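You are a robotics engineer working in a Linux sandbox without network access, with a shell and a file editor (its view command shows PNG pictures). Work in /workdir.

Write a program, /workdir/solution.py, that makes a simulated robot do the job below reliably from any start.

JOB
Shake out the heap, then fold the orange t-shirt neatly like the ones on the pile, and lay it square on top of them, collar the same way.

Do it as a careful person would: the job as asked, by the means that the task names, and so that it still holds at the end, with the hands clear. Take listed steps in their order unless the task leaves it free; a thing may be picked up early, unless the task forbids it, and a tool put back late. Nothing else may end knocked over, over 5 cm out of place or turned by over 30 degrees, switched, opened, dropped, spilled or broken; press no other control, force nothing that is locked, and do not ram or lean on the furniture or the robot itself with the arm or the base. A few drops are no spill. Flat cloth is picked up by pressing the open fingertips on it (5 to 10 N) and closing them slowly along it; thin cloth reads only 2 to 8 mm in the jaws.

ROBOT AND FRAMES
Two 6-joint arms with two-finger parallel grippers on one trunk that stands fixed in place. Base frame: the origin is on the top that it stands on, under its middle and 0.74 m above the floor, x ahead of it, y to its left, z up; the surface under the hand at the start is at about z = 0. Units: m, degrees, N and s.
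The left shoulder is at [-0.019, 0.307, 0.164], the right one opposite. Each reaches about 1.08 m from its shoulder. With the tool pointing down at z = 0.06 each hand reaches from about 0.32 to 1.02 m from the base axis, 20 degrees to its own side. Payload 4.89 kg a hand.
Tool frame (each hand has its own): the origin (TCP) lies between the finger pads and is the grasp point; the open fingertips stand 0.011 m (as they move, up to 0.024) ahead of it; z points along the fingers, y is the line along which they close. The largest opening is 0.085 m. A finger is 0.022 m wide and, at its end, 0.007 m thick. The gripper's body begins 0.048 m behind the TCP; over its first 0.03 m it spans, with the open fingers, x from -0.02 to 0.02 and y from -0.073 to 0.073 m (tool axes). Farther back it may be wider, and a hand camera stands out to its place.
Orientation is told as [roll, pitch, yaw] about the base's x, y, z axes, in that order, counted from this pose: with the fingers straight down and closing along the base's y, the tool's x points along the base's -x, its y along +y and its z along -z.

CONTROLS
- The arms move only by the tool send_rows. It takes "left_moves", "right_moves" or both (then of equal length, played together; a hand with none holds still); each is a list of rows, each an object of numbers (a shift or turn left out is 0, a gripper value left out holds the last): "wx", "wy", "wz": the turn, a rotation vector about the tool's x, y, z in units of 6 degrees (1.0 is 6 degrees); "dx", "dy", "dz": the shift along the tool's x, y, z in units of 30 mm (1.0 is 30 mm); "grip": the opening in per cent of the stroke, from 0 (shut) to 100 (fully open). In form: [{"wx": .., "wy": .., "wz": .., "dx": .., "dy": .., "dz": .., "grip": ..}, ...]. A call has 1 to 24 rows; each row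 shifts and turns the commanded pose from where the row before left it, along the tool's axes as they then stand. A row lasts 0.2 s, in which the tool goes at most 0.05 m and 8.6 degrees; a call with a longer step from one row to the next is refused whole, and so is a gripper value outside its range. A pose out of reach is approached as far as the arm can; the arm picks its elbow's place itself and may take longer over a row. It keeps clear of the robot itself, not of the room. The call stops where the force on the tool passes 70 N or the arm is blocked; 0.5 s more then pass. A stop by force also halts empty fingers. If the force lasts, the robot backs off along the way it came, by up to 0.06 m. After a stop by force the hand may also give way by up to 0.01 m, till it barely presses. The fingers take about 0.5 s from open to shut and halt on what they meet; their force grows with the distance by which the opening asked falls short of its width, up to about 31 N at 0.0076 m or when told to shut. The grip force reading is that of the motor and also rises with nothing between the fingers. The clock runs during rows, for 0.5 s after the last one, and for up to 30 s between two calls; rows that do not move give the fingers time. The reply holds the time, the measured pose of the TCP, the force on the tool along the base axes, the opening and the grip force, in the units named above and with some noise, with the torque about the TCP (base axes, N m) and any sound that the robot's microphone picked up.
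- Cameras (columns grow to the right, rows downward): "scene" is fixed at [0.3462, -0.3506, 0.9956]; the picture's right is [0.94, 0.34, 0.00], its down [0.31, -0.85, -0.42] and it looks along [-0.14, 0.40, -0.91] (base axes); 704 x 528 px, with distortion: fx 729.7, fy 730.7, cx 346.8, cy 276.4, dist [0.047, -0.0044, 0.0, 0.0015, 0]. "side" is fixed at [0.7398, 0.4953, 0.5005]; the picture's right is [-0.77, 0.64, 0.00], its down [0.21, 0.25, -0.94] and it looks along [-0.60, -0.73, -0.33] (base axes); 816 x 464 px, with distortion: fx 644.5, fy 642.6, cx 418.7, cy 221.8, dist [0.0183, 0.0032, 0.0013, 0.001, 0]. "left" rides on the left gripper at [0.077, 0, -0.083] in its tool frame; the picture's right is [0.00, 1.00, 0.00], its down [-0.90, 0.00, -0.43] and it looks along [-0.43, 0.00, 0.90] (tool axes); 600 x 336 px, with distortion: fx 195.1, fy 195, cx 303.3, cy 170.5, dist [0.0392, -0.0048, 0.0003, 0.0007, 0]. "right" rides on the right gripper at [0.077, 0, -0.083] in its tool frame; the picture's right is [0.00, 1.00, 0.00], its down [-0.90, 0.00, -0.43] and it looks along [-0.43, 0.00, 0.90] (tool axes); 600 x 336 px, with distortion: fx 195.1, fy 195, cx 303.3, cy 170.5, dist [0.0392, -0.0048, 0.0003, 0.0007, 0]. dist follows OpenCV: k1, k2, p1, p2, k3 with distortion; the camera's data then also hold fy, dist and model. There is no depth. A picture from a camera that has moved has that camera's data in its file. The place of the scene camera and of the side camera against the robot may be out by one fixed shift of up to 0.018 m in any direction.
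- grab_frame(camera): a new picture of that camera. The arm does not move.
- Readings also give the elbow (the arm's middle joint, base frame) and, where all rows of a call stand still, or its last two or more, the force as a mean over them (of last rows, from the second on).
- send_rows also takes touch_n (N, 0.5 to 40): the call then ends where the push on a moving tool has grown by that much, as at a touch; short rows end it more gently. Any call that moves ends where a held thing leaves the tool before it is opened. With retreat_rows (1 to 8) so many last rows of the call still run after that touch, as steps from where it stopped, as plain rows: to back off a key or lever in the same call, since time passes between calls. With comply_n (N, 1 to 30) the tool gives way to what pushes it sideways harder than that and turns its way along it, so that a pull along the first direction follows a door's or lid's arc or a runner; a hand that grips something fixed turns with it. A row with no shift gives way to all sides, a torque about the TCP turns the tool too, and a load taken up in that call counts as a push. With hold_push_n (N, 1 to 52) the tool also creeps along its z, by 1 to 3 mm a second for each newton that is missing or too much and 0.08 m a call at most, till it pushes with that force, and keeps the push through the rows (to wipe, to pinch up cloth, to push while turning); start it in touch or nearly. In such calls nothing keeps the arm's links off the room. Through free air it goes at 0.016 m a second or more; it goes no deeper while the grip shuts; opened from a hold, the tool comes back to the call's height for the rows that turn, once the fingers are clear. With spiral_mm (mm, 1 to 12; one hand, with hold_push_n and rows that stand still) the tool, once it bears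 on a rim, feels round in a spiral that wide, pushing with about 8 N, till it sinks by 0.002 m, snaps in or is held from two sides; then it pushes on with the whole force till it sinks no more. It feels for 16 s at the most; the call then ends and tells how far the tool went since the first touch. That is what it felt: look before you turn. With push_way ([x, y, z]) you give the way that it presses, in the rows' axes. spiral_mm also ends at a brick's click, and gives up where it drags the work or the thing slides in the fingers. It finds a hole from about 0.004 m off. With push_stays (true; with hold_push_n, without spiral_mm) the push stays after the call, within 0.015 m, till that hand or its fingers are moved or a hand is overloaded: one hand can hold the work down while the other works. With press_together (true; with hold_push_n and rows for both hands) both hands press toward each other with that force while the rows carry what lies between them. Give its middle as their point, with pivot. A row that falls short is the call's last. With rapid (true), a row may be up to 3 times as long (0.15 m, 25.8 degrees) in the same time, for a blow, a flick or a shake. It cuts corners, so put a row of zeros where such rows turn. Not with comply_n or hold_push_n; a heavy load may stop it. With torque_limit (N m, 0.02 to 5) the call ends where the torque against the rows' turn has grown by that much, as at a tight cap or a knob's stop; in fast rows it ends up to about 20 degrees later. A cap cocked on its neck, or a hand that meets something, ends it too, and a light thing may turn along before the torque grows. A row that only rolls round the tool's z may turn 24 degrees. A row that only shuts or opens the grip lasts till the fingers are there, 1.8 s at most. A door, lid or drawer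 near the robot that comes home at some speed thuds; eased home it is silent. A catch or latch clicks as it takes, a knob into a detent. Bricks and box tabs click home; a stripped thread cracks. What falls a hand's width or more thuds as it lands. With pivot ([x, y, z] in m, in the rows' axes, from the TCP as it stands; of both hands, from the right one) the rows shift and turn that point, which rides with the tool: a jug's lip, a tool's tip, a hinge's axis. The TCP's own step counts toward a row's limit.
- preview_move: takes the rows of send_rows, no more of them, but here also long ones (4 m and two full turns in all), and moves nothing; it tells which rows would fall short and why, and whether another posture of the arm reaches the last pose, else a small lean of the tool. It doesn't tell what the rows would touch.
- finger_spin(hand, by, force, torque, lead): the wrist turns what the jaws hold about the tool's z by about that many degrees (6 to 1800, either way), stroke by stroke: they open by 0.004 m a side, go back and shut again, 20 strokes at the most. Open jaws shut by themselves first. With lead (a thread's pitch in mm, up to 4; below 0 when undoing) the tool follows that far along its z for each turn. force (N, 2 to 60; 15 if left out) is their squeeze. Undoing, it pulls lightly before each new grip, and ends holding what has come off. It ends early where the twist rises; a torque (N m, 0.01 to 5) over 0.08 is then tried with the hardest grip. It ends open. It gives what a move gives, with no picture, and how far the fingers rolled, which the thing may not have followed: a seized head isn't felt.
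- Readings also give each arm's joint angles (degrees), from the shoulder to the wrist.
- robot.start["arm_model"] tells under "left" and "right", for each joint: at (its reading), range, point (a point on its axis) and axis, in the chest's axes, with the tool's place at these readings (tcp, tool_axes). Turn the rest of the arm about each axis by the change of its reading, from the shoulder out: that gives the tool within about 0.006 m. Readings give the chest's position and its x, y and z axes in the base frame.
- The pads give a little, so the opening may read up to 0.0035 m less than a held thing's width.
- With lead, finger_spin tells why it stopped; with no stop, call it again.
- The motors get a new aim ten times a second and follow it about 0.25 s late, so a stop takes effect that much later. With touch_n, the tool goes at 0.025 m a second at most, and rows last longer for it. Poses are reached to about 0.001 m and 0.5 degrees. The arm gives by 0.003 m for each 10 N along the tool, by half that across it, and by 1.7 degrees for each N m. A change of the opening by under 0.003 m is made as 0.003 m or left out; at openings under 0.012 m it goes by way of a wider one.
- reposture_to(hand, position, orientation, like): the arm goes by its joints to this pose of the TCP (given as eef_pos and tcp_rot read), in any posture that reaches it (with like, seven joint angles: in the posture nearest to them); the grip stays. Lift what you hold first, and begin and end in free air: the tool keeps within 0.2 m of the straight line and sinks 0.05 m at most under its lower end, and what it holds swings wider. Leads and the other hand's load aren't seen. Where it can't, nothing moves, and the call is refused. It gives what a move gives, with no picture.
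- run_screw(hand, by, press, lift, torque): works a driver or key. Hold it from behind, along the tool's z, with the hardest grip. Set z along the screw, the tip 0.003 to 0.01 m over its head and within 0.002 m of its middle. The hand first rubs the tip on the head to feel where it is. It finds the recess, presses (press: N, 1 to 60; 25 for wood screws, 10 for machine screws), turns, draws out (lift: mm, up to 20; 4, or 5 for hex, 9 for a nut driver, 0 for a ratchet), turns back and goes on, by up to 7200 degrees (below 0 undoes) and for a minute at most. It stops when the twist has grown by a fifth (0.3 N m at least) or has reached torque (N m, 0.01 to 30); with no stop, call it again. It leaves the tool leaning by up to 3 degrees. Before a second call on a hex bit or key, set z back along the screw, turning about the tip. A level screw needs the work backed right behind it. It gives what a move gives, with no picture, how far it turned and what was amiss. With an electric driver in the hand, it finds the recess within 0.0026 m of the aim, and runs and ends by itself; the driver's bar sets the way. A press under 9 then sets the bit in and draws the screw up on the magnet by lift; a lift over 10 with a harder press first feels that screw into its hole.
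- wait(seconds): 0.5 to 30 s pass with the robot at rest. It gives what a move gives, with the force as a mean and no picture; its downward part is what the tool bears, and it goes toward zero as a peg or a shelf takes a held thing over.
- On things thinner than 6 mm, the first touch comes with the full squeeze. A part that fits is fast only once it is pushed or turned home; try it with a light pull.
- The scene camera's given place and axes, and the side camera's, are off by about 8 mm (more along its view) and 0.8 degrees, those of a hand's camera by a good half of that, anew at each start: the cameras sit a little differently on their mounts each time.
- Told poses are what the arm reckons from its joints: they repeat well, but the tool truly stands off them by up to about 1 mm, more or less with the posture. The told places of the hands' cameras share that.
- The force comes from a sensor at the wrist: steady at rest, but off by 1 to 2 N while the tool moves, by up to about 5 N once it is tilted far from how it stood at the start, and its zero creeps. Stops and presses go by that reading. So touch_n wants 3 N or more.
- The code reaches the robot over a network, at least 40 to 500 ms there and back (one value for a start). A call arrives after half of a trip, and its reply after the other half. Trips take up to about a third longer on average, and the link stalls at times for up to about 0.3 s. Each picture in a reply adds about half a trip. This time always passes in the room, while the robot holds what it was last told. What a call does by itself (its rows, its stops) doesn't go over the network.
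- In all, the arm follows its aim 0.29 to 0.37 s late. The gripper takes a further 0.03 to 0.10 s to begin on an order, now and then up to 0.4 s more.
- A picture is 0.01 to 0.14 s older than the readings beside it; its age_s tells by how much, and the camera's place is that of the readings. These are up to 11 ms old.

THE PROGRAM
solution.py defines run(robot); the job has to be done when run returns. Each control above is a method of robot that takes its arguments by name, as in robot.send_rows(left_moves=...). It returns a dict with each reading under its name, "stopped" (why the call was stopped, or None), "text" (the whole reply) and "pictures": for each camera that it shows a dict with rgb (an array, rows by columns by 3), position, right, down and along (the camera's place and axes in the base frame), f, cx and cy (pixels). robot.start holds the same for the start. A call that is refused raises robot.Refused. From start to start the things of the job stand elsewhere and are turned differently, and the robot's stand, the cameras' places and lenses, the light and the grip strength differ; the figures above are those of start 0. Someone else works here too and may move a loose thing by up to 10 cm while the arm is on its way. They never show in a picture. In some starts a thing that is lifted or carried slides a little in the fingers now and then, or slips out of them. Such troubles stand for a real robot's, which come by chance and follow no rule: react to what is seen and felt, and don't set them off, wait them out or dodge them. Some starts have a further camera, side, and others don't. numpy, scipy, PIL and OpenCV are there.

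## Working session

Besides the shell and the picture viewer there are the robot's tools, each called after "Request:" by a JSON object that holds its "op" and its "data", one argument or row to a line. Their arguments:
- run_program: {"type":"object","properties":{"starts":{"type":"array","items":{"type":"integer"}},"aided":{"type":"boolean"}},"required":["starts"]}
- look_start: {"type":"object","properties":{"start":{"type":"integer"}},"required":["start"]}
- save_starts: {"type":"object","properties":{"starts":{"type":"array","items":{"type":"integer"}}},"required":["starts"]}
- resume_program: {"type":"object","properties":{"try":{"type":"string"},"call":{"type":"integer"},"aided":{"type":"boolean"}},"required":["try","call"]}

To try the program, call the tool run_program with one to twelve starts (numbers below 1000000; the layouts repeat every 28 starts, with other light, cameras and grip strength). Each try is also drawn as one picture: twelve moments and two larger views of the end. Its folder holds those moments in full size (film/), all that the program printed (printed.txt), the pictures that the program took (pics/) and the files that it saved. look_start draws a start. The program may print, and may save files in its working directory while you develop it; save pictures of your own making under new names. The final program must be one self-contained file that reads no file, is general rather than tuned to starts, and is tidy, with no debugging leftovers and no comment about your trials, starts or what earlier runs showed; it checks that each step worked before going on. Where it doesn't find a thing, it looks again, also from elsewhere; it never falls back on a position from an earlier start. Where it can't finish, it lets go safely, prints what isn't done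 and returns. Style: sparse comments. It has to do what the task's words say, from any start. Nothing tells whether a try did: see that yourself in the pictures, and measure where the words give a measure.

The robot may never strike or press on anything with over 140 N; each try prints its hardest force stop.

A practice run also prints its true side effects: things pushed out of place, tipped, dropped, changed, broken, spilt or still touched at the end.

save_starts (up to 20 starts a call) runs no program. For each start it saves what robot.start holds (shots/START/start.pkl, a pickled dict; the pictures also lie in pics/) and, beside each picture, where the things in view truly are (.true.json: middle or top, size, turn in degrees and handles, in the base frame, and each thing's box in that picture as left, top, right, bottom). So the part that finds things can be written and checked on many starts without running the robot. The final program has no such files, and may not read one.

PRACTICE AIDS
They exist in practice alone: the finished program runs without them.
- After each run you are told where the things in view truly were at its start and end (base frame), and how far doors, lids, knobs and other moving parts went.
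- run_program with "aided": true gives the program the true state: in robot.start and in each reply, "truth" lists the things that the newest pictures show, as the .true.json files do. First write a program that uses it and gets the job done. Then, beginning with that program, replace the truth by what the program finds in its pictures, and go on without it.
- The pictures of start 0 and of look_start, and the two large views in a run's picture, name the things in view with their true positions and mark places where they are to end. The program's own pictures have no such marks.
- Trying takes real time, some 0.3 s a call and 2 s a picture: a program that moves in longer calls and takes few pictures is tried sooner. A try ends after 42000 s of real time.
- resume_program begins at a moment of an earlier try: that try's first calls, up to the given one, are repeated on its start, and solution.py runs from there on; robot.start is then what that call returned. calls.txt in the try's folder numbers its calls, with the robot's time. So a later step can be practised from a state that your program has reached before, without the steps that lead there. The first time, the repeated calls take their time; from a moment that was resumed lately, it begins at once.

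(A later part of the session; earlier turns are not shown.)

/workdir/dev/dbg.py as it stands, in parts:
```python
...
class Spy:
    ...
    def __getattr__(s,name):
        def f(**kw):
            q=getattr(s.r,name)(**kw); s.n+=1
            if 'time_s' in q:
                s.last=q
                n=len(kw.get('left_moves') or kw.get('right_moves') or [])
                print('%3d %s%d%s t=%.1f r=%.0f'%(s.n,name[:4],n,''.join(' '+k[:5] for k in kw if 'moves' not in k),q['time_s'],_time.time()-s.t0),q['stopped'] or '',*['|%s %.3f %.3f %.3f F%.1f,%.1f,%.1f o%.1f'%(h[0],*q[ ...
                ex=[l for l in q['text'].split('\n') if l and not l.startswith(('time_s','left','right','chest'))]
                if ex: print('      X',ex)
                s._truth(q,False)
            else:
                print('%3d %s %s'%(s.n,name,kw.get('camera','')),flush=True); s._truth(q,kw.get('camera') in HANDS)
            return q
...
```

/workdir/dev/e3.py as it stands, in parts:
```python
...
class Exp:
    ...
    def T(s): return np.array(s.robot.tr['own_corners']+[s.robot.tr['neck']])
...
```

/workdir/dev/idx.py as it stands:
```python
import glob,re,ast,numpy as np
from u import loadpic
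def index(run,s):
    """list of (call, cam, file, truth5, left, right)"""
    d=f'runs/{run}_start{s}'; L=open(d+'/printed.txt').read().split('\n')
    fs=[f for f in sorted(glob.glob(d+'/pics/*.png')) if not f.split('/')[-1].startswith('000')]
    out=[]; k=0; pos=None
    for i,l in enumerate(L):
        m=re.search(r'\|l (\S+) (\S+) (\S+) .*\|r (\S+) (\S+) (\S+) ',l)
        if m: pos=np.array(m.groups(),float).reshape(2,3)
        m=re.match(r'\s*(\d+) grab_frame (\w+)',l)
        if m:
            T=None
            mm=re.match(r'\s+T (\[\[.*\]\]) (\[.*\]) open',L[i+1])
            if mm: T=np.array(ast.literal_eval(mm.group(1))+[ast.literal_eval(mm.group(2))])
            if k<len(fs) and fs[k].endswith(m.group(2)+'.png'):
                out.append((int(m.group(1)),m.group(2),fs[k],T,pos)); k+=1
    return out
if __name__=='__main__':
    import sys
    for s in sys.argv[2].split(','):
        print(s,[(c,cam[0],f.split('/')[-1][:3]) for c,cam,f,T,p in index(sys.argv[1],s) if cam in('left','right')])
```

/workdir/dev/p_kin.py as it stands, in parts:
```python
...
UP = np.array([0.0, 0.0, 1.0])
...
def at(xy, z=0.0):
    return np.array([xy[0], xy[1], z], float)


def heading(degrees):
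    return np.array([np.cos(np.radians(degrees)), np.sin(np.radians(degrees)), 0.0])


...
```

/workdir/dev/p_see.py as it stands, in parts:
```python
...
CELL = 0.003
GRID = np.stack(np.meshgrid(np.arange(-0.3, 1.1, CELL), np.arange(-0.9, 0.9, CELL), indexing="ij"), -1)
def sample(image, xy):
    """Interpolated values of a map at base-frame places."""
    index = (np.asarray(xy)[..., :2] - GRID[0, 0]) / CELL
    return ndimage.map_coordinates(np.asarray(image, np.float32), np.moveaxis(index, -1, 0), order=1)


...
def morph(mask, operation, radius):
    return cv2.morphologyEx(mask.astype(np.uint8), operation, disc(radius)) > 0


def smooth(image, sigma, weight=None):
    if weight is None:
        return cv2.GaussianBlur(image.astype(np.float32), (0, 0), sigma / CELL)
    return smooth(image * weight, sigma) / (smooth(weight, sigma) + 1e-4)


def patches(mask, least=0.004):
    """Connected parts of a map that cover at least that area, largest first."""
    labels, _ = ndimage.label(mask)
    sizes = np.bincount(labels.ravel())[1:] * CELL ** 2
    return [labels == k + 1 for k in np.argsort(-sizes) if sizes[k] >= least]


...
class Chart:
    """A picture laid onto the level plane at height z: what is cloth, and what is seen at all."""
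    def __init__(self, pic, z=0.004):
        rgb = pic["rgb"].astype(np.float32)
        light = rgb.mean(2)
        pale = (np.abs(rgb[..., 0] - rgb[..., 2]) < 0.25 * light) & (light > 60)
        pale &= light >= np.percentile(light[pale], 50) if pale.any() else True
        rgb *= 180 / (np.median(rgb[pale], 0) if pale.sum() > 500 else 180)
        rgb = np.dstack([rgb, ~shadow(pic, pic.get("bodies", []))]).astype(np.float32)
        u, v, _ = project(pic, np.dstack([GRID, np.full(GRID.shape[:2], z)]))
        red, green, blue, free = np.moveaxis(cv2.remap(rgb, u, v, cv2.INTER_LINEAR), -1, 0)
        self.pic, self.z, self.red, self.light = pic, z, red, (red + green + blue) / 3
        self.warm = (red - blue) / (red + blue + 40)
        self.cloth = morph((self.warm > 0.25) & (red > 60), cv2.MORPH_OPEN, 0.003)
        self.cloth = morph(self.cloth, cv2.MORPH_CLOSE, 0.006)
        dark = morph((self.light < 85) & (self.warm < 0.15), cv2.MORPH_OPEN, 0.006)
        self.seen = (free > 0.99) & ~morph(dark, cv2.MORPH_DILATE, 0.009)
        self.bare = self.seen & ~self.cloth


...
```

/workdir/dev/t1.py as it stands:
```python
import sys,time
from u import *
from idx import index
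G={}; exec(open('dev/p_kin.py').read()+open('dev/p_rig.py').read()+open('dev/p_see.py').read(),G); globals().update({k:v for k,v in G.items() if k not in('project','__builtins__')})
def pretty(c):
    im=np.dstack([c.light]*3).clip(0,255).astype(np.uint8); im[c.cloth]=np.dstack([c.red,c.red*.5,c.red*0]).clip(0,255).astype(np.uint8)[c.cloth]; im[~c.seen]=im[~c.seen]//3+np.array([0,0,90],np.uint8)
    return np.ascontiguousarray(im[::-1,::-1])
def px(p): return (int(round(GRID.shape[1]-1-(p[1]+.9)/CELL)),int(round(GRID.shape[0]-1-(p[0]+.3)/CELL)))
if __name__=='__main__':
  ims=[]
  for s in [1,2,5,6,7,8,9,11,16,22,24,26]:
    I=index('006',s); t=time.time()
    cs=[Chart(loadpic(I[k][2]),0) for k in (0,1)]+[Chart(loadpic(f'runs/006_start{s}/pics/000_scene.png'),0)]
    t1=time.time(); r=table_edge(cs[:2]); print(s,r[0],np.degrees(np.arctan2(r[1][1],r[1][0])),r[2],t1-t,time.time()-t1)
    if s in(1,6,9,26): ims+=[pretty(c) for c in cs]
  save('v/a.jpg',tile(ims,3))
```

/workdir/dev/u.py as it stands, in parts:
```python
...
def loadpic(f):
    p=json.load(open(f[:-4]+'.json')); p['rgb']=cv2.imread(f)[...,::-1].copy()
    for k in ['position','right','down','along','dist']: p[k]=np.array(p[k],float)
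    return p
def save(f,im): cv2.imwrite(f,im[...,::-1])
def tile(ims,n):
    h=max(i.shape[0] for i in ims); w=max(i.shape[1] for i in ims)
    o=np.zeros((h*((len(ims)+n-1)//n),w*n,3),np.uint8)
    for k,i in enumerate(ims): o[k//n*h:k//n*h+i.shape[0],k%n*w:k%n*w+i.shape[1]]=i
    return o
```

View /workdir/v/a.jpg

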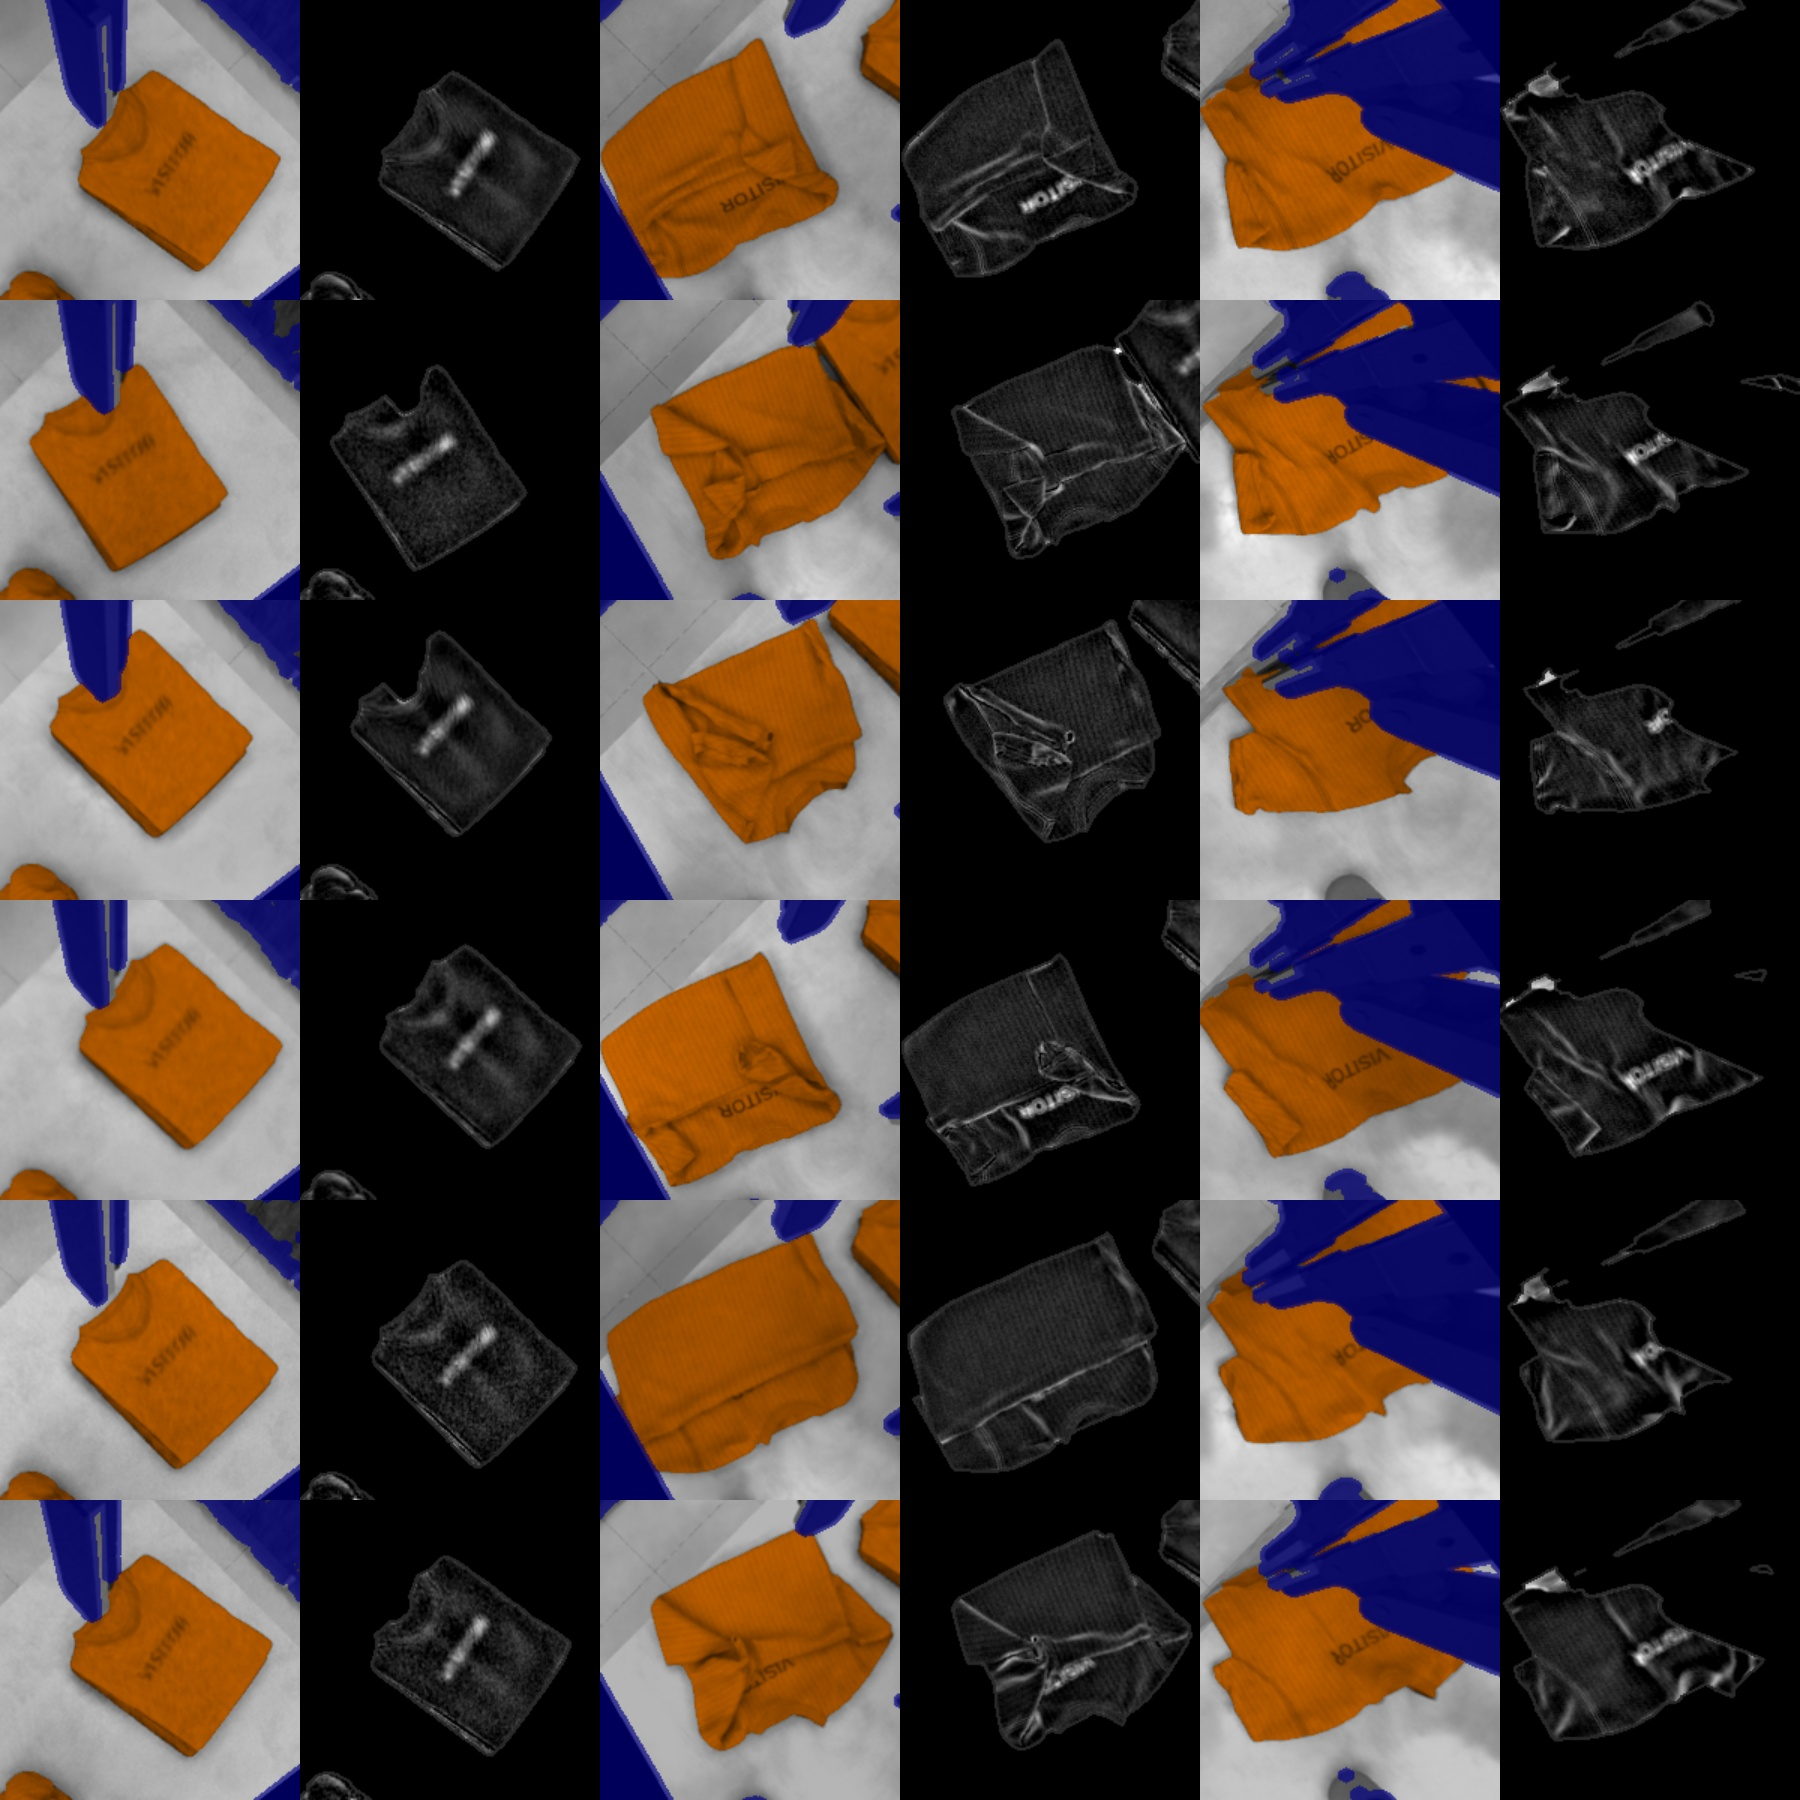

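```bash
cd /workdir; python3 - <<'EOF'
s=open('dev/p_see.py').read()
s=s.replace("self.pic, self.z, self.red, self.light = pic, z, red, (red + green + blue) / 3","self.pic, self.red, self.blue, self.light = pic, red, blue, (red + green + blue) / 3")
s+='''

class Frame:
    """A place on the table with a forward direction; coordinates are (ahead, to the left, up)."""

    def __init__(self, origin, degrees):
        self.origin, self.angle = at(origin), degrees
        self.ahead, self.left = heading(degrees), heading(degrees + 90)

    def __call__(self, a=0.0, b=0.0, z=0.0):
        return self.origin + np.multiply.outer(a, self.ahead) + np.multiply.outer(b, self.left) + z * UP

    def local(self, xy):
        d = np.asarray(xy)[..., :2] - self.origin[:2]
        return d @ self.ahead[:2], d @ self.left[:2]

    def box(self, a0, a1, b0, b1):
        a, b = self.local(GRID)
        return (a > a0) & (a < a1) & (b > b0) & (b < b1)


def find_print(chart, region, angles):
    """The chest print: how well it stands out, and a frame at its middle that looks along the shirt."""
    cloth = morph(chart.cloth & chart.seen, cv2.MORPH_ERODE, 0.009)
    tint = np.log((chart.blue + 12) / (chart.red + 12))
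    ink = np.clip(tint - smooth(tint, 0.035, cloth * 1.0), -0.1, 0.3) * cloth
    window = np.stack(np.mgrid[-36:37, -36:37], -1) * CELL
    best = (-1.0, None)
    for angle in angles:
        a, b = Frame((0, 0), angle).local(window)
        band = np.clip((0.015 - np.abs(a)) / CELL, 0, 1)
        rim = ((np.abs(a) < 0.036) & (np.abs(b) < 0.1) & ((np.abs(a) > 0.018) | (np.abs(b) > 0.078))) * 1.0
        thirds = [band * (np.abs(b - middle) < 0.024) for middle in (-0.048, 0, 0.048)]
        parts = [cv2.filter2D(ink.astype(np.float32), -1, k / k.sum()) for k in thirds + [rim]]
        score = (np.mean(parts[:3], 0) + np.min(parts[:3], 0)) / 2 - parts[3]
        index = np.unravel_index((score * region).argmax(), score.shape)
        best = max(best, (score[index], Frame(GRID[index], angle)), key=lambda b: b[0])
    return best


def fit_folded(cloth, bare, patch):
    """Fit a folded shirt's outline: misfit, a frame in its middle that looks to the collar, length, width."""
    inside = ndimage.distance_transform_edt(~bare) - ndimage.distance_transform_edt(bare)
    near = smooth(inside * CELL, 0.003)
    known = morph(cloth, cv2.MORPH_DILATE, 0.006) | bare
    hidden = morph(~known, cv2.MORPH_DILATE, 0.009)

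    def residuals(x):
        a, b = x[3] / 2, x[4] / 2
        half = np.array([(-a, 0), (-a, b), (a - 0.028, b), (a, 0.073), (a - 0.02, 0.03), (a - 0.02, 0)])
        line = np.vstack([np.linspace(p, q, n, endpoint=False) for p, q, n in zip(half, half[1:], (10, 22, 7, 5, 2))])
        points = Frame(x[:2], x[2] * 300)(*np.vstack([line, line * [1, -1]]).T)
        return np.append(sample(near, points) * (1 - sample(hidden, points)), [x[3] - 0.35, x[4] - 0.28] * np.array(0.3))

    middle, (w, h), angle = cv2.minAreaRect(GRID[patch].astype(np.float32))
    fits = [optimize.least_squares(residuals, [*middle, (angle + turn) / 300, 0.35, 0.28], loss="soft_l1", f_scale=0.004,
                                   diff_step=None, x_scale=0.01, max_nfev=25) for turn in (0, 90, 180, 270)]
    fits.sort(key=lambda f: f.cost)
    x = fits[0].x
    return np.abs(fits[0].fun).mean(), Frame(x[:2], (x[2] * 300 + 180) % 360 - 180), x[3], x[4], [f.cost for f in fits]
'''
open('dev/p_see.py','w').write(s)
EOF
cat > dev/t3.py <<'EOF'
from t1 import *
import json
for s in [1,2,5,6,7,8,9,11,16,22,24,26]:
    I=index('006',s); t=time.time()
    tr=max([t for f in glob.glob(f'shots/{s}/pics/*.true.json') for t in json.load(open(f))['things'] if t['name'][0]=='f'],key=lambda t:t['centre'][2])
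    F=Frame(tr['centre'],tr['yaw']+90)
    cs=[Chart(loadpic(I[k][2]),.04) for k in (0,1)]
    for name,use in(('both',cs),('right',cs[1:])):
        bare=np.any([c.bare for c in use],0); cloth=np.any([c.cloth for c in use],0)&~bare
        P=patches(cloth)
        t=time.time(); m,f,l,w,costs=fit_folded(cloth,bare,P[0])
        print(s,name,'areas',[round(p.sum()*CELL**2,3) for p in P],'mis %.4f'%m,np.round(F.local(f.origin),3),'%.1f'%(f.angle-F.angle),'%.3f %.3f'%(l,w),np.round(np.array(costs)*1e4,1),'%.2fs'%(time.time()-t),end=' ')
        if name=='both': print()
    t=time.time(); sc,pf=find_print(cs[1],P[0],np.arange(-9,10,3)+f.angle); print('print %.3f'%sc,np.round(F.local(pf.origin),3),'%.1f'%(pf.angle-F.angle),'%.2fs'%(time.time()-t))
for s in [1,2,5,6,7,8,9,11,16,22,24,26]:
    I=[i for i in index('006',s) if i[1] in('left','right')]; o=[]
    for i in I[2:]:
        c=Chart(loadpic(i[2])); sc,pf=find_print(c,Frame((.3,0),0).box(-.25,.15,-.15,.3),np.arange(-15,45,10)); o.append('%s:%.2f'%(i[2][-13:-4].strip('/'),sc))
    print(s,*o)
EOF
python3 dev/t3.py
```

```text
1 both areas [np.float64(0.093), np.float64(0.033)] mis 0.0040 [-0.005  0.011] -1.6 0.342 0.281 [ 8.3 10.2 11.  13.2] 0.07s 
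1 right areas [np.float64(0.093), np.float64(0.034)] mis 0.0031 [-0.006  0.011] -1.3 0.345 0.281 [ 5.8  9.   9.8 40.7] 0.08s print 0.179 [0.001 0.011] 1.7 0.25s
2 both areas [np.float64(0.092), np.float64(0.032)] mis 0.0033 [-0.007  0.002] -1.5 0.343 0.279 [ 6.4  9.1  9.8 10.8] 0.07s 
2 right areas [np.float64(0.085), np.float64(0.034)] mis 0.0030 [-0.007  0.003] -1.1 0.344 0.278 [5.7 7.4 8.2 8.9] 0.07s print 0.175 [0.005 0.001] -1.1 0.25s
5 both areas [np.float64(0.09), np.float64(0.033)] mis 0.0033 [-0.002  0.012] -0.8 0.340 0.279 [ 6.9  8.9  9.9 11.5] 0.07s 
5 right areas [np.float64(0.084), np.float64(0.033)] mis 0.0023 [-0.003  0.012] -1.1 0.338 0.279 [ 4.3  7.1 36.  38.6] 0.07s print 0.174 [0.005 0.008] 1.9 0.25s
6 both areas [np.float64(0.089), np.float64(0.033)] mis 0.0049 [-0.001 -0.   ] -1.9 0.335 0.278 [11.6 13.1 15.5 16.5] 0.07s 
6 right areas [np.float64(0.089), np.float64(0.034)] mis 0.0021 [-0.009  0.   ] -1.7 0.348 0.278 [ 3.6  6.5  8.2 29. ] 0.09s print 0.179 [ 0.004 -0.   ] 1.3 0.25s
7 both areas [np.float64(0.095), np.float64(0.032)] mis 0.0045 [-0.    -0.001] -1.9 0.348 0.281 [10.2 11.4 12.7 14.5] 0.07s 
7 right areas [np.float64(0.088), np.float64(0.033)] mis 0.0025 [-0.002 -0.001] -2.1 0.344 0.281 [4.3 7.4 8.8 9.1] 0.07s print 0.170 [ 0.009 -0.002] 0.9 0.25s
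8 both areas [np.float64(0.094), np.float64(0.033)] mis 0.0035 [-0.002  0.004] -0.3 0.343 0.283 [ 6.8  9.4 10.7 11.7] 0.08s 
8 right areas [np.float64(0.093), np.float64(0.033)] mis 0.0031 [-0.001  0.004] -0.3 0.343 0.283 [ 5.7  9.  11.  40.7] 0.06s print 0.172 [ 0.008 -0.   ] 2.7 0.25s
9 both areas [np.float64(0.088), np.float64(0.032)] mis 0.0032 [-0.015  0.002] -2.9 0.344 0.281 [ 7.2 10.7 11.1 12. ] 0.09s 
9 right areas [np.float64(0.089), np.float64(0.034)] mis 0.0021 [-0.015  0.001] -2.3 0.344 0.282 [3.3 7.2 8.6 8.9] 0.07s print 0.176 [-0.003 -0.002] 0.7 0.25s
11 both areas [np.float64(0.093), np.float64(0.034)] mis 0.0037 [-0.009  0.005] -1.5 0.347 0.286 [ 7.5  9.4 10.5 10.9] 0.08s 
11 right areas [np.float64(0.097), np.float64(0.035)] mis 0.0034 [-0.007  0.005] -1.0 0.351 0.287 [ 6.2  9.1 35.3 38.5] 0.08s print 0.173 [ 0.004 -0.001] -1.0 0.25s
16 both areas [np.float64(0.094), np.float64(0.034)] mis 0.0046 [-0.002  0.013] -0.5 0.351 0.280 [10.8 11.6 12.3 15.8] 0.07s 
16 right areas [np.float64(0.087), np.float64(0.035)] mis 0.0023 [-0.006  0.013] -1.3 0.342 0.280 [4.  7.  7.9 9.3] 0.08s print 0.168 [0.004 0.007] 1.7 0.27s
22 both areas [np.float64(0.095), np.float64(0.033)] mis 0.0037 [-0.011 -0.008] -2.3 0.347 0.286 [ 7.9 10.4 11.3 12.7] 0.08s 
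22 right areas [np.float64(0.093), np.float64(0.034)] mis 0.0023 [-0.011 -0.008] -2.3 0.349 0.286 [ 3.9  7.5 38.1 39.7] 0.09s print 0.176 [ 0.    -0.011] 0.7 0.26s
24 both areas [np.float64(0.093), np.float64(0.032)] mis 0.0040 [-0.     0.014] -1.1 0.343 0.282 [ 8.7 11.5 12.3 14.7] 0.08s 
24 right areas [np.float64(0.093), np.float64(0.034)] mis 0.0026 [0.    0.014] -0.9 0.345 0.282 [ 4.6  8.8 10.7 33.7] 0.10s print 0.177 [0.007 0.01 ] 2.1 0.25s
26 both areas [np.float64(0.088), np.float64(0.032)] mis 0.0046 [-0.009  0.004] -0.8 0.347 0.278 [11.1 11.7 13.  13.4] 0.07s 
26 right areas [np.float64(0.085), np.float64(0.034)] mis 0.0029 [-0.01   0.004] -1.0 0.347 0.279 [5.5 7.4 8.2 8.9] 0.07s print 0.171 [0.001 0.003] -1.0 0.25s
1 013_right:0.05 030_left:0.04 033_left:0.02 034_right:0.03 041_right:0.08 062_left:0.04 064_left:0.05 066_right:0.03 072_left:0.04 081_left:0.04 083_left:0.16 085_right:0.17 088_left:0.15 089_right:0.19 095_left:0.19 106_left:0.20 118_left:0.17 126_left:0.10 134_right:0.02
2 013_right:0.03 028_left:0.02 030_left:0.02 031_right:0.04 038_right:0.03 058_left:0.09 060_left:0.01 061_right:0.02 068_left:0.01 077_left:0.03 079_left:0.14 080_right:0.06 084_left:0.11 085_right:0.21 091_left:0.17 102_left:0.17
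5 012_left:0.02 023_right:0.03 038_left:0.04 040_left:0.10 041_right:0.13 048_left:0.04 057_left:0.04 060_left:0.17 061_right:0.18 064_left:0.08 065_right:0.19 071_left:0.17 082_left:0.08 093_left:0.07 102_left:0.06 111_right:0.00
6 013_right:0.05 026_left:0.10 029_left:0.03 030_right:0.04 036_right:0.04 052_left:0.04 054_left:0.15 055_right:0.23 062_left:0.04 071_left:0.08 073_left:0.15 074_right:0.17 078_left:0.08 079_right:0.18 085_left:0.08 097_left:0.04 107_left:0.05 116_left:0.01 124_right:0.01
7 012_left:0.02 023_right:0.04 036_left:0.07 039_left:0.14 040_right:0.04 046_right:0.04 063_left:0.02 065_left:0.14 066_right:0.16 072_left:0.13 081_left:0.02 084_left:0.14 085_right:0.17 088_left:0.04 089_right:0.20 095_left:0.04 106_left:0.04 118_left:0.04 126_left:0.00 134_right:0.00
8 013_right:0.06 026_left:0.07 029_left:0.03 030_right:0.03 036_right:0.05 058_left:0.04 060_left:0.06 061_right:0.12 068_left:0.03 077_left:0.04 080_left:0.14 081_right:0.17 084_left:0.16 085_right:0.19 091_left:0.19 102_left:0.19 113_left:0.15 122_left:0.07 130_right:0.00
9 011_left:0.02 022_right:0.05 037_left:0.05 039_left:0.02 040_right:0.05 046_right:0.05 069_left:0.02 071_left:0.03 072_right:0.04 078_left:0.18 087_left:0.09 089_left:0.14 090_right:0.17 094_left:0.15 095_right:0.18 101_left:0.19 111_left:0.19 122_left:0.18 130_left:0.02 138_right:0.01
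11 013_right:0.03 026_left:0.05 029_left:0.07 030_right:0.05 036_right:0.04 056_left:0.08 058_left:0.05 059_right:0.05 066_left:0.20 075_left:0.05 077_left:0.16 078_right:0.20 082_left:0.05 083_right:0.21 089_left:0.06 100_left:0.06 110_left:0.06 119_left:0.04 127_right:0.01
16 011_left:0.02 022_right:0.03 037_left:0.04 039_left:0.11 040_right:0.03 047_right:0.08 067_left:0.05 069_left:0.16 070_right:0.06 077_left:0.04 085_left:0.07 088_left:0.16 089_right:0.18 092_left:0.12 093_right:0.18 099_left:0.09 110_left:0.04 120_left:0.07 129_left:0.02 137_right:0.00
22 013_right:0.04 026_left:0.07 029_left:0.06 030_right:0.02 036_right:0.05 057_left:0.02 059_left:0.12 060_right:0.03 067_left:0.04 076_left:0.04 079_left:0.16 080_right:0.19 083_left:0.18 084_right:0.20 090_left:0.03
24 013_right:0.08 027_left:0.04 029_left:0.04 030_right:0.04 036_right:0.04 057_left:0.01 060_left:0.07 061_right:0.05 067_left:0.19 076_left:0.06 078_left:0.15 079_right:0.15 083_left:0.12 084_right:0.18 090_left:0.19 101_left:0.11 113_left:0.06 121_left:0.00 129_right:0.00
26 012_left:0.02 024_right:0.04 039_left:0.04 041_left:0.02 043_right:0.04 049_right:0.03 070_left:0.04 073_left:0.02 074_right:0.02 080_left:0.01 089_left:0.03 092_left:0.14 093_right:0.04 096_left:0.14 097_right:0.19 103_left:0.13 114_left:0.13
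```

```bash
cd /workdir; cat > dev/t4.py <<'EOF'
from t1 import *
import json
def crop(im,c,r=.42):
    x,y=px(c); n=int(r/CELL); im=np.pad(im,((n,n),(n,n),(0,0))); return im[y:y+2*n,x:x+2*n]
ims=[]
for s in [1,2,5,6,7,8,9,11,16,22,24,26]:
    I=[i for i in index('006',s) if i[1] in('left','right')]
    prs=[k for k in range(2,len(I)-2) if I[k][1]=='left' and I[k+1][1]=='right' and I[k+1][0]==I[k][0]+1][:2]
    for k in prs:
        cs=[Chart(loadpic(I[k+j][2])) for j in (0,1)]
        bare=cs[0].bare|cs[1].bare; cloth=(cs[0].cloth|cs[1].cloth)&~bare
        im=np.zeros(bare.shape+(3,),np.uint8); im[bare]=200; im[cloth]=(230,120,0); im[(cs[0].cloth|cs[1].cloth)&bare]=(230,200,160); im=np.ascontiguousarray(im[::-1,::-1])
        c=Chart(loadpic(I[k+2][2])); b=pretty(c)
        for x,T in((im,I[k][3]),(b,I[k+2][3])):
            for j,p in enumerate(T): cv2.circle(x,px(p),3,(0,0,255) if j<2 else (0,160,0) if j<4 else (255,0,255),-1)
            x=crop(x,(.35,-.03)).copy(); cv2.putText(x,str(s),(5,15),0,.5,(255,0,0),2); ims.append(x[50:240])
save('v/a.jpg',tile(ims,8))
EOF
python3 dev/t4.py
```

```text
(no output)
```

View /workdir/v/a.jpg

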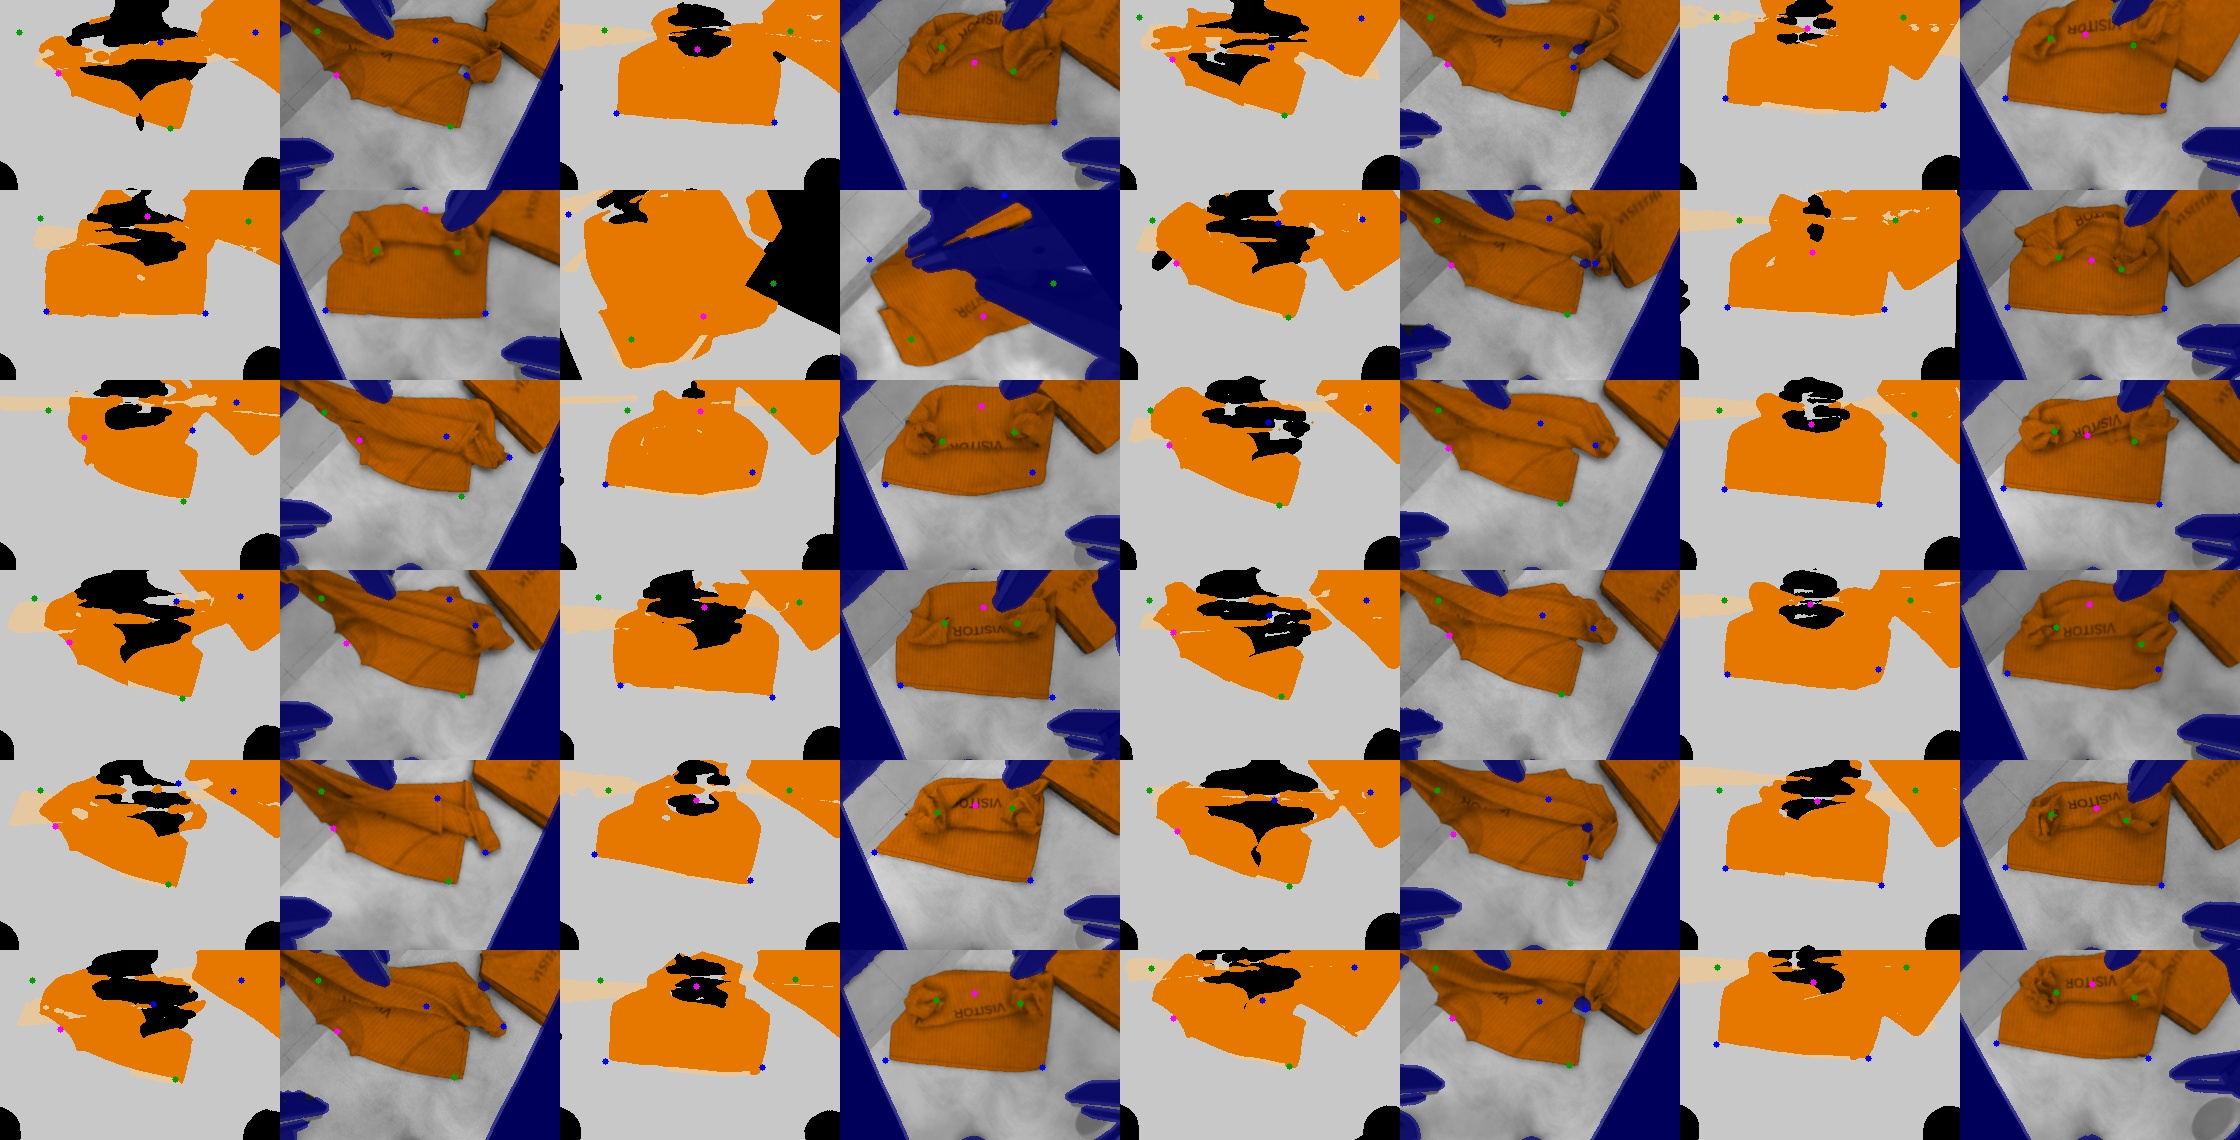

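```bash
cd /workdir; cat > dev/t5.py <<'EOF'
from t1 import *
import json
import itertools
def pile(s):
    tr=max([t for f in glob.glob(f'shots/{s}/pics/*.true.json') for t in json.load(open(f))['things'] if t['name'][0]=='f'],key=lambda t:t['centre'][2])
    return Frame(tr['centre'],tr['yaw']+90)
if __name__=='__main__':
  for s in [0,1,2,5,6,8,13,15,21,23,25,26]:
    P=pile(s); E=.5 if s in(2,3,10,15,26) else .45; T=Frame((0,0),45)
    def off(p):
        a,b=P.local(p); return np.hypot(np.maximum(abs(a)-.18,0),np.maximum(abs(b)-.145,0))
    for ang in (105,115,125,135,145,155):
        best=(-9,)
        for x in np.arange(.2,.55,.005):
          for y in np.arange(-.3,.05,.005):
            F=Frame((x,y),ang)
            m=[np.linalg.norm(F(np.linspace(0,.37,12),np.full(12,.235))[:,:2]-[.025,0],axis=1).min()-.07,
               off(F(np.zeros(9),np.linspace(-.235,.235,9))).min()-.015,
               E-T.local(F(0,-.2))[0]-.0, (E+.07-T.local(F(.3,-.235))[0])/2,
               np.linalg.norm(F(0,.2)[:2]-[.06,-.42])-.25, np.linalg.norm(F(.26,.14)[:2]-[.025,0])-.13]
            if min(m)>best[0]: best=(min(m),x,y,np.round(m,3))
        print(s,ang,np.round(best[:3],3),best[3])
EOF
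python3 dev/t5.py; python3 -c "
import pickle;s=pickle.load(open('shots/0/start.pkl','rb'));print(s['arm_model']['left']['range'])"
```

```text
0 105 [ 0.015  0.2   -0.07 ] [0.015 0.21  0.185 0.037 0.053 0.017]
0 115 [ 0.021  0.2   -0.035] [0.021 0.275 0.145 0.04  0.053 0.024]
0 125 [ 0.025  0.2   -0.005] [0.025 0.337 0.115 0.049 0.051 0.026]
0 135 [ 0.029  0.47  -0.195] [0.031 0.029 0.056 0.045 0.031 0.066]
0 145 [ 0.038  0.445 -0.145] [0.057 0.039 0.041 0.064 0.042 0.038]
0 155 [ 0.038  0.41  -0.125] [0.118 0.038 0.061 0.1   0.039 0.038]
1 105 [ 0.015  0.2   -0.07 ] [0.015 0.18  0.185 0.037 0.053 0.017]
1 115 [ 0.021  0.2   -0.035] [0.021 0.251 0.145 0.04  0.053 0.024]
1 125 [ 0.025  0.2   -0.005] [0.025 0.313 0.115 0.049 0.051 0.026]
1 135 [0.024 0.2   0.025] [0.024 0.36  0.091 0.063 0.054 0.024]
1 145 [ 0.045  0.46  -0.17 ] [0.08  0.045 0.048 0.068 0.048 0.066]
1 155 [ 0.053  0.43  -0.135] [0.124 0.053 0.053 0.097 0.054 0.058]
2 105 [ 0.015  0.2   -0.07 ] [0.015 0.1   0.235 0.062 0.053 0.017]
2 115 [ 0.021  0.2   -0.035] [0.021 0.149 0.195 0.065 0.053 0.024]
2 125 [ 0.025  0.2   -0.005] [0.025 0.205 0.165 0.074 0.051 0.026]
2 135 [0.024 0.2   0.025] [0.024 0.267 0.141 0.088 0.054 0.024]
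2 145 [ 0.021  0.435 -0.13 ] [0.044 0.022 0.087 0.087 0.039 0.021]
2 155 [ 0.038  0.41  -0.125] [0.118 0.041 0.111 0.125 0.039 0.038]
5 105 [ 0.015  0.2   -0.07 ] [0.015 0.149 0.185 0.037 0.053 0.017]
5 115 [ 0.021  0.2   -0.035] [0.021 0.217 0.145 0.04  0.053 0.024]
5 125 [ 0.025  0.2   -0.005] [0.025 0.283 0.115 0.049 0.051 0.026]
5 135 [0.024 0.2   0.025] [0.024 0.333 0.091 0.063 0.054 0.024]
5 145 [ 0.041  0.45  -0.15 ] [0.061 0.043 0.041 0.064 0.045 0.045]
5 155 [ 0.057  0.44  -0.155] [0.143 0.059 0.061 0.1   0.057 0.08 ]
6 105 [ 0.015  0.2   -0.07 ] [0.015 0.152 0.185 0.037 0.053 0.017]
6 115 [ 0.021  0.2   -0.035] [0.021 0.221 0.145 0.04  0.053 0.024]
6 125 [ 0.025  0.2   -0.005] [0.025 0.286 0.115 0.049 0.051 0.026]
6 135 [0.024 0.2   0.025] [0.024 0.292 0.091 0.063 0.054 0.024]
6 145 [0.012 0.2   0.045] [0.029 0.275 0.08  0.084 0.052 0.012]
6 155 [ 0.009  0.38  -0.11 ] [0.115 0.009 0.071 0.105 0.018 0.011]
8 105 [ 0.015  0.2   -0.07 ] [0.015 0.229 0.185 0.037 0.053 0.017]
8 115 [ 0.021  0.2   -0.035] [0.021 0.293 0.145 0.04  0.053 0.024]
8 125 [ 0.025  0.2   -0.005] [0.025 0.358 0.115 0.049 0.051 0.026]
8 135 [ 0.044  0.49  -0.21 ] [0.05  0.044 0.052 0.044 0.047 0.091]
8 145 [ 0.05   0.47  -0.185] [0.095 0.05  0.052 0.07  0.054 0.084]
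8 155 [ 0.056  0.44  -0.15 ] [0.138 0.056 0.057 0.098 0.059 0.076]
13 105 [ 0.015  0.2   -0.07 ] [0.015 0.115 0.185 0.037 0.053 0.017]
13 115 [ 0.021  0.2   -0.035] [0.021 0.172 0.145 0.04  0.053 0.024]
13 125 [ 0.025  0.2   -0.005] [0.025 0.234 0.115 0.049 0.051 0.026]
13 135 [0.024 0.2   0.025] [0.024 0.295 0.091 0.063 0.054 0.024]
13 145 [ 0.027  0.435 -0.14 ] [0.053 0.028 0.044 0.066 0.035 0.027]
13 155 [ 0.027  0.4   -0.12 ] [0.116 0.027 0.064 0.102 0.032 0.029]
15 105 [ 0.015  0.2   -0.07 ] [0.015 0.109 0.235 0.062 0.053 0.017]
15 115 [ 0.021  0.2   -0.035] [0.021 0.175 0.195 0.065 0.053 0.024]
15 125 [ 0.025  0.2   -0.005] [0.025 0.239 0.165 0.074 0.051 0.026]
15 135 [0.024 0.2   0.025] [0.024 0.268 0.141 0.088 0.054 0.024]
15 145 [0.012 0.2   0.045] [0.029 0.262 0.13  0.109 0.052 0.012]
15 155 [ 0.008  0.375 -0.11 ] [0.117 0.008 0.125 0.132 0.014 0.008]
21 105 [ 0.015  0.2   -0.07 ] [0.015 0.12  0.185 0.037 0.053 0.017]
21 115 [ 0.021  0.2   -0.035] [0.021 0.18  0.145 0.04  0.053 0.024]
21 125 [ 0.025  0.2   -0.005] [0.025 0.245 0.115 0.049 0.051 0.026]
21 135 [0.024 0.2   0.025] [0.024 0.303 0.091 0.063 0.054 0.024]
21 145 [ 0.033  0.44  -0.145] [0.057 0.033 0.044 0.066 0.038 0.034]
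21 155 [ 0.034  0.405 -0.125] [0.12  0.037 0.064 0.102 0.034 0.036]
23 105 [ 0.015  0.2   -0.07 ] [0.015 0.15  0.185 0.037 0.053 0.017]
23 115 [ 0.021  0.2   -0.035] [0.021 0.216 0.145 0.04  0.053 0.024]
23 125 [ 0.025  0.2   -0.005] [0.025 0.279 0.115 0.049 0.051 0.026]
23 135 [0.024 0.2   0.025] [0.024 0.313 0.091 0.063 0.054 0.024]
23 145 [ 0.016  0.445 -0.11 ] [0.022 0.016 0.016 0.052 0.057 0.018]
23 155 [ 0.019  0.39  -0.115] [0.115 0.019 0.068 0.104 0.025 0.02 ]
25 105 [ 0.015  0.2   -0.07 ] [0.015 0.161 0.185 0.037 0.053 0.017]
25 115 [ 0.021  0.2   -0.035] [0.021 0.233 0.145 0.04  0.053 0.024]
25 125 [ 0.025  0.2   -0.005] [0.025 0.294 0.115 0.049 0.051 0.026]
25 135 [0.024 0.2   0.025] [0.024 0.34  0.091 0.063 0.054 0.024]
25 145 [ 0.039  0.445 -0.15 ] [0.061 0.039 0.044 0.066 0.04  0.041]
25 155 [ 0.038  0.41  -0.125] [0.118 0.041 0.061 0.1   0.039 0.038]
26 105 [ 0.015  0.2   -0.07 ] [0.015 0.1   0.235 0.062 0.053 0.017]
26 115 [ 0.021  0.2   -0.035] [0.021 0.152 0.195 0.065 0.053 0.024]
26 125 [ 0.025  0.2   -0.005] [0.025 0.208 0.165 0.074 0.051 0.026]
26 135 [0.024 0.2   0.025] [0.024 0.271 0.141 0.088 0.054 0.024]
26 145 [ 0.022  0.43  -0.14 ] [0.055 0.022 0.098 0.093 0.03  0.024]
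26 155 [ 0.031  0.405 -0.12 ] [0.115 0.034 0.111 0.125 0.036 0.031]
[[-170.0, 170.0], [-95.0, 112.0], [0.0, 0.0], [2.0, 164.0], [-66.0, 273.0], [-170.0, 170.0], [-175.0, 175.0]]
```

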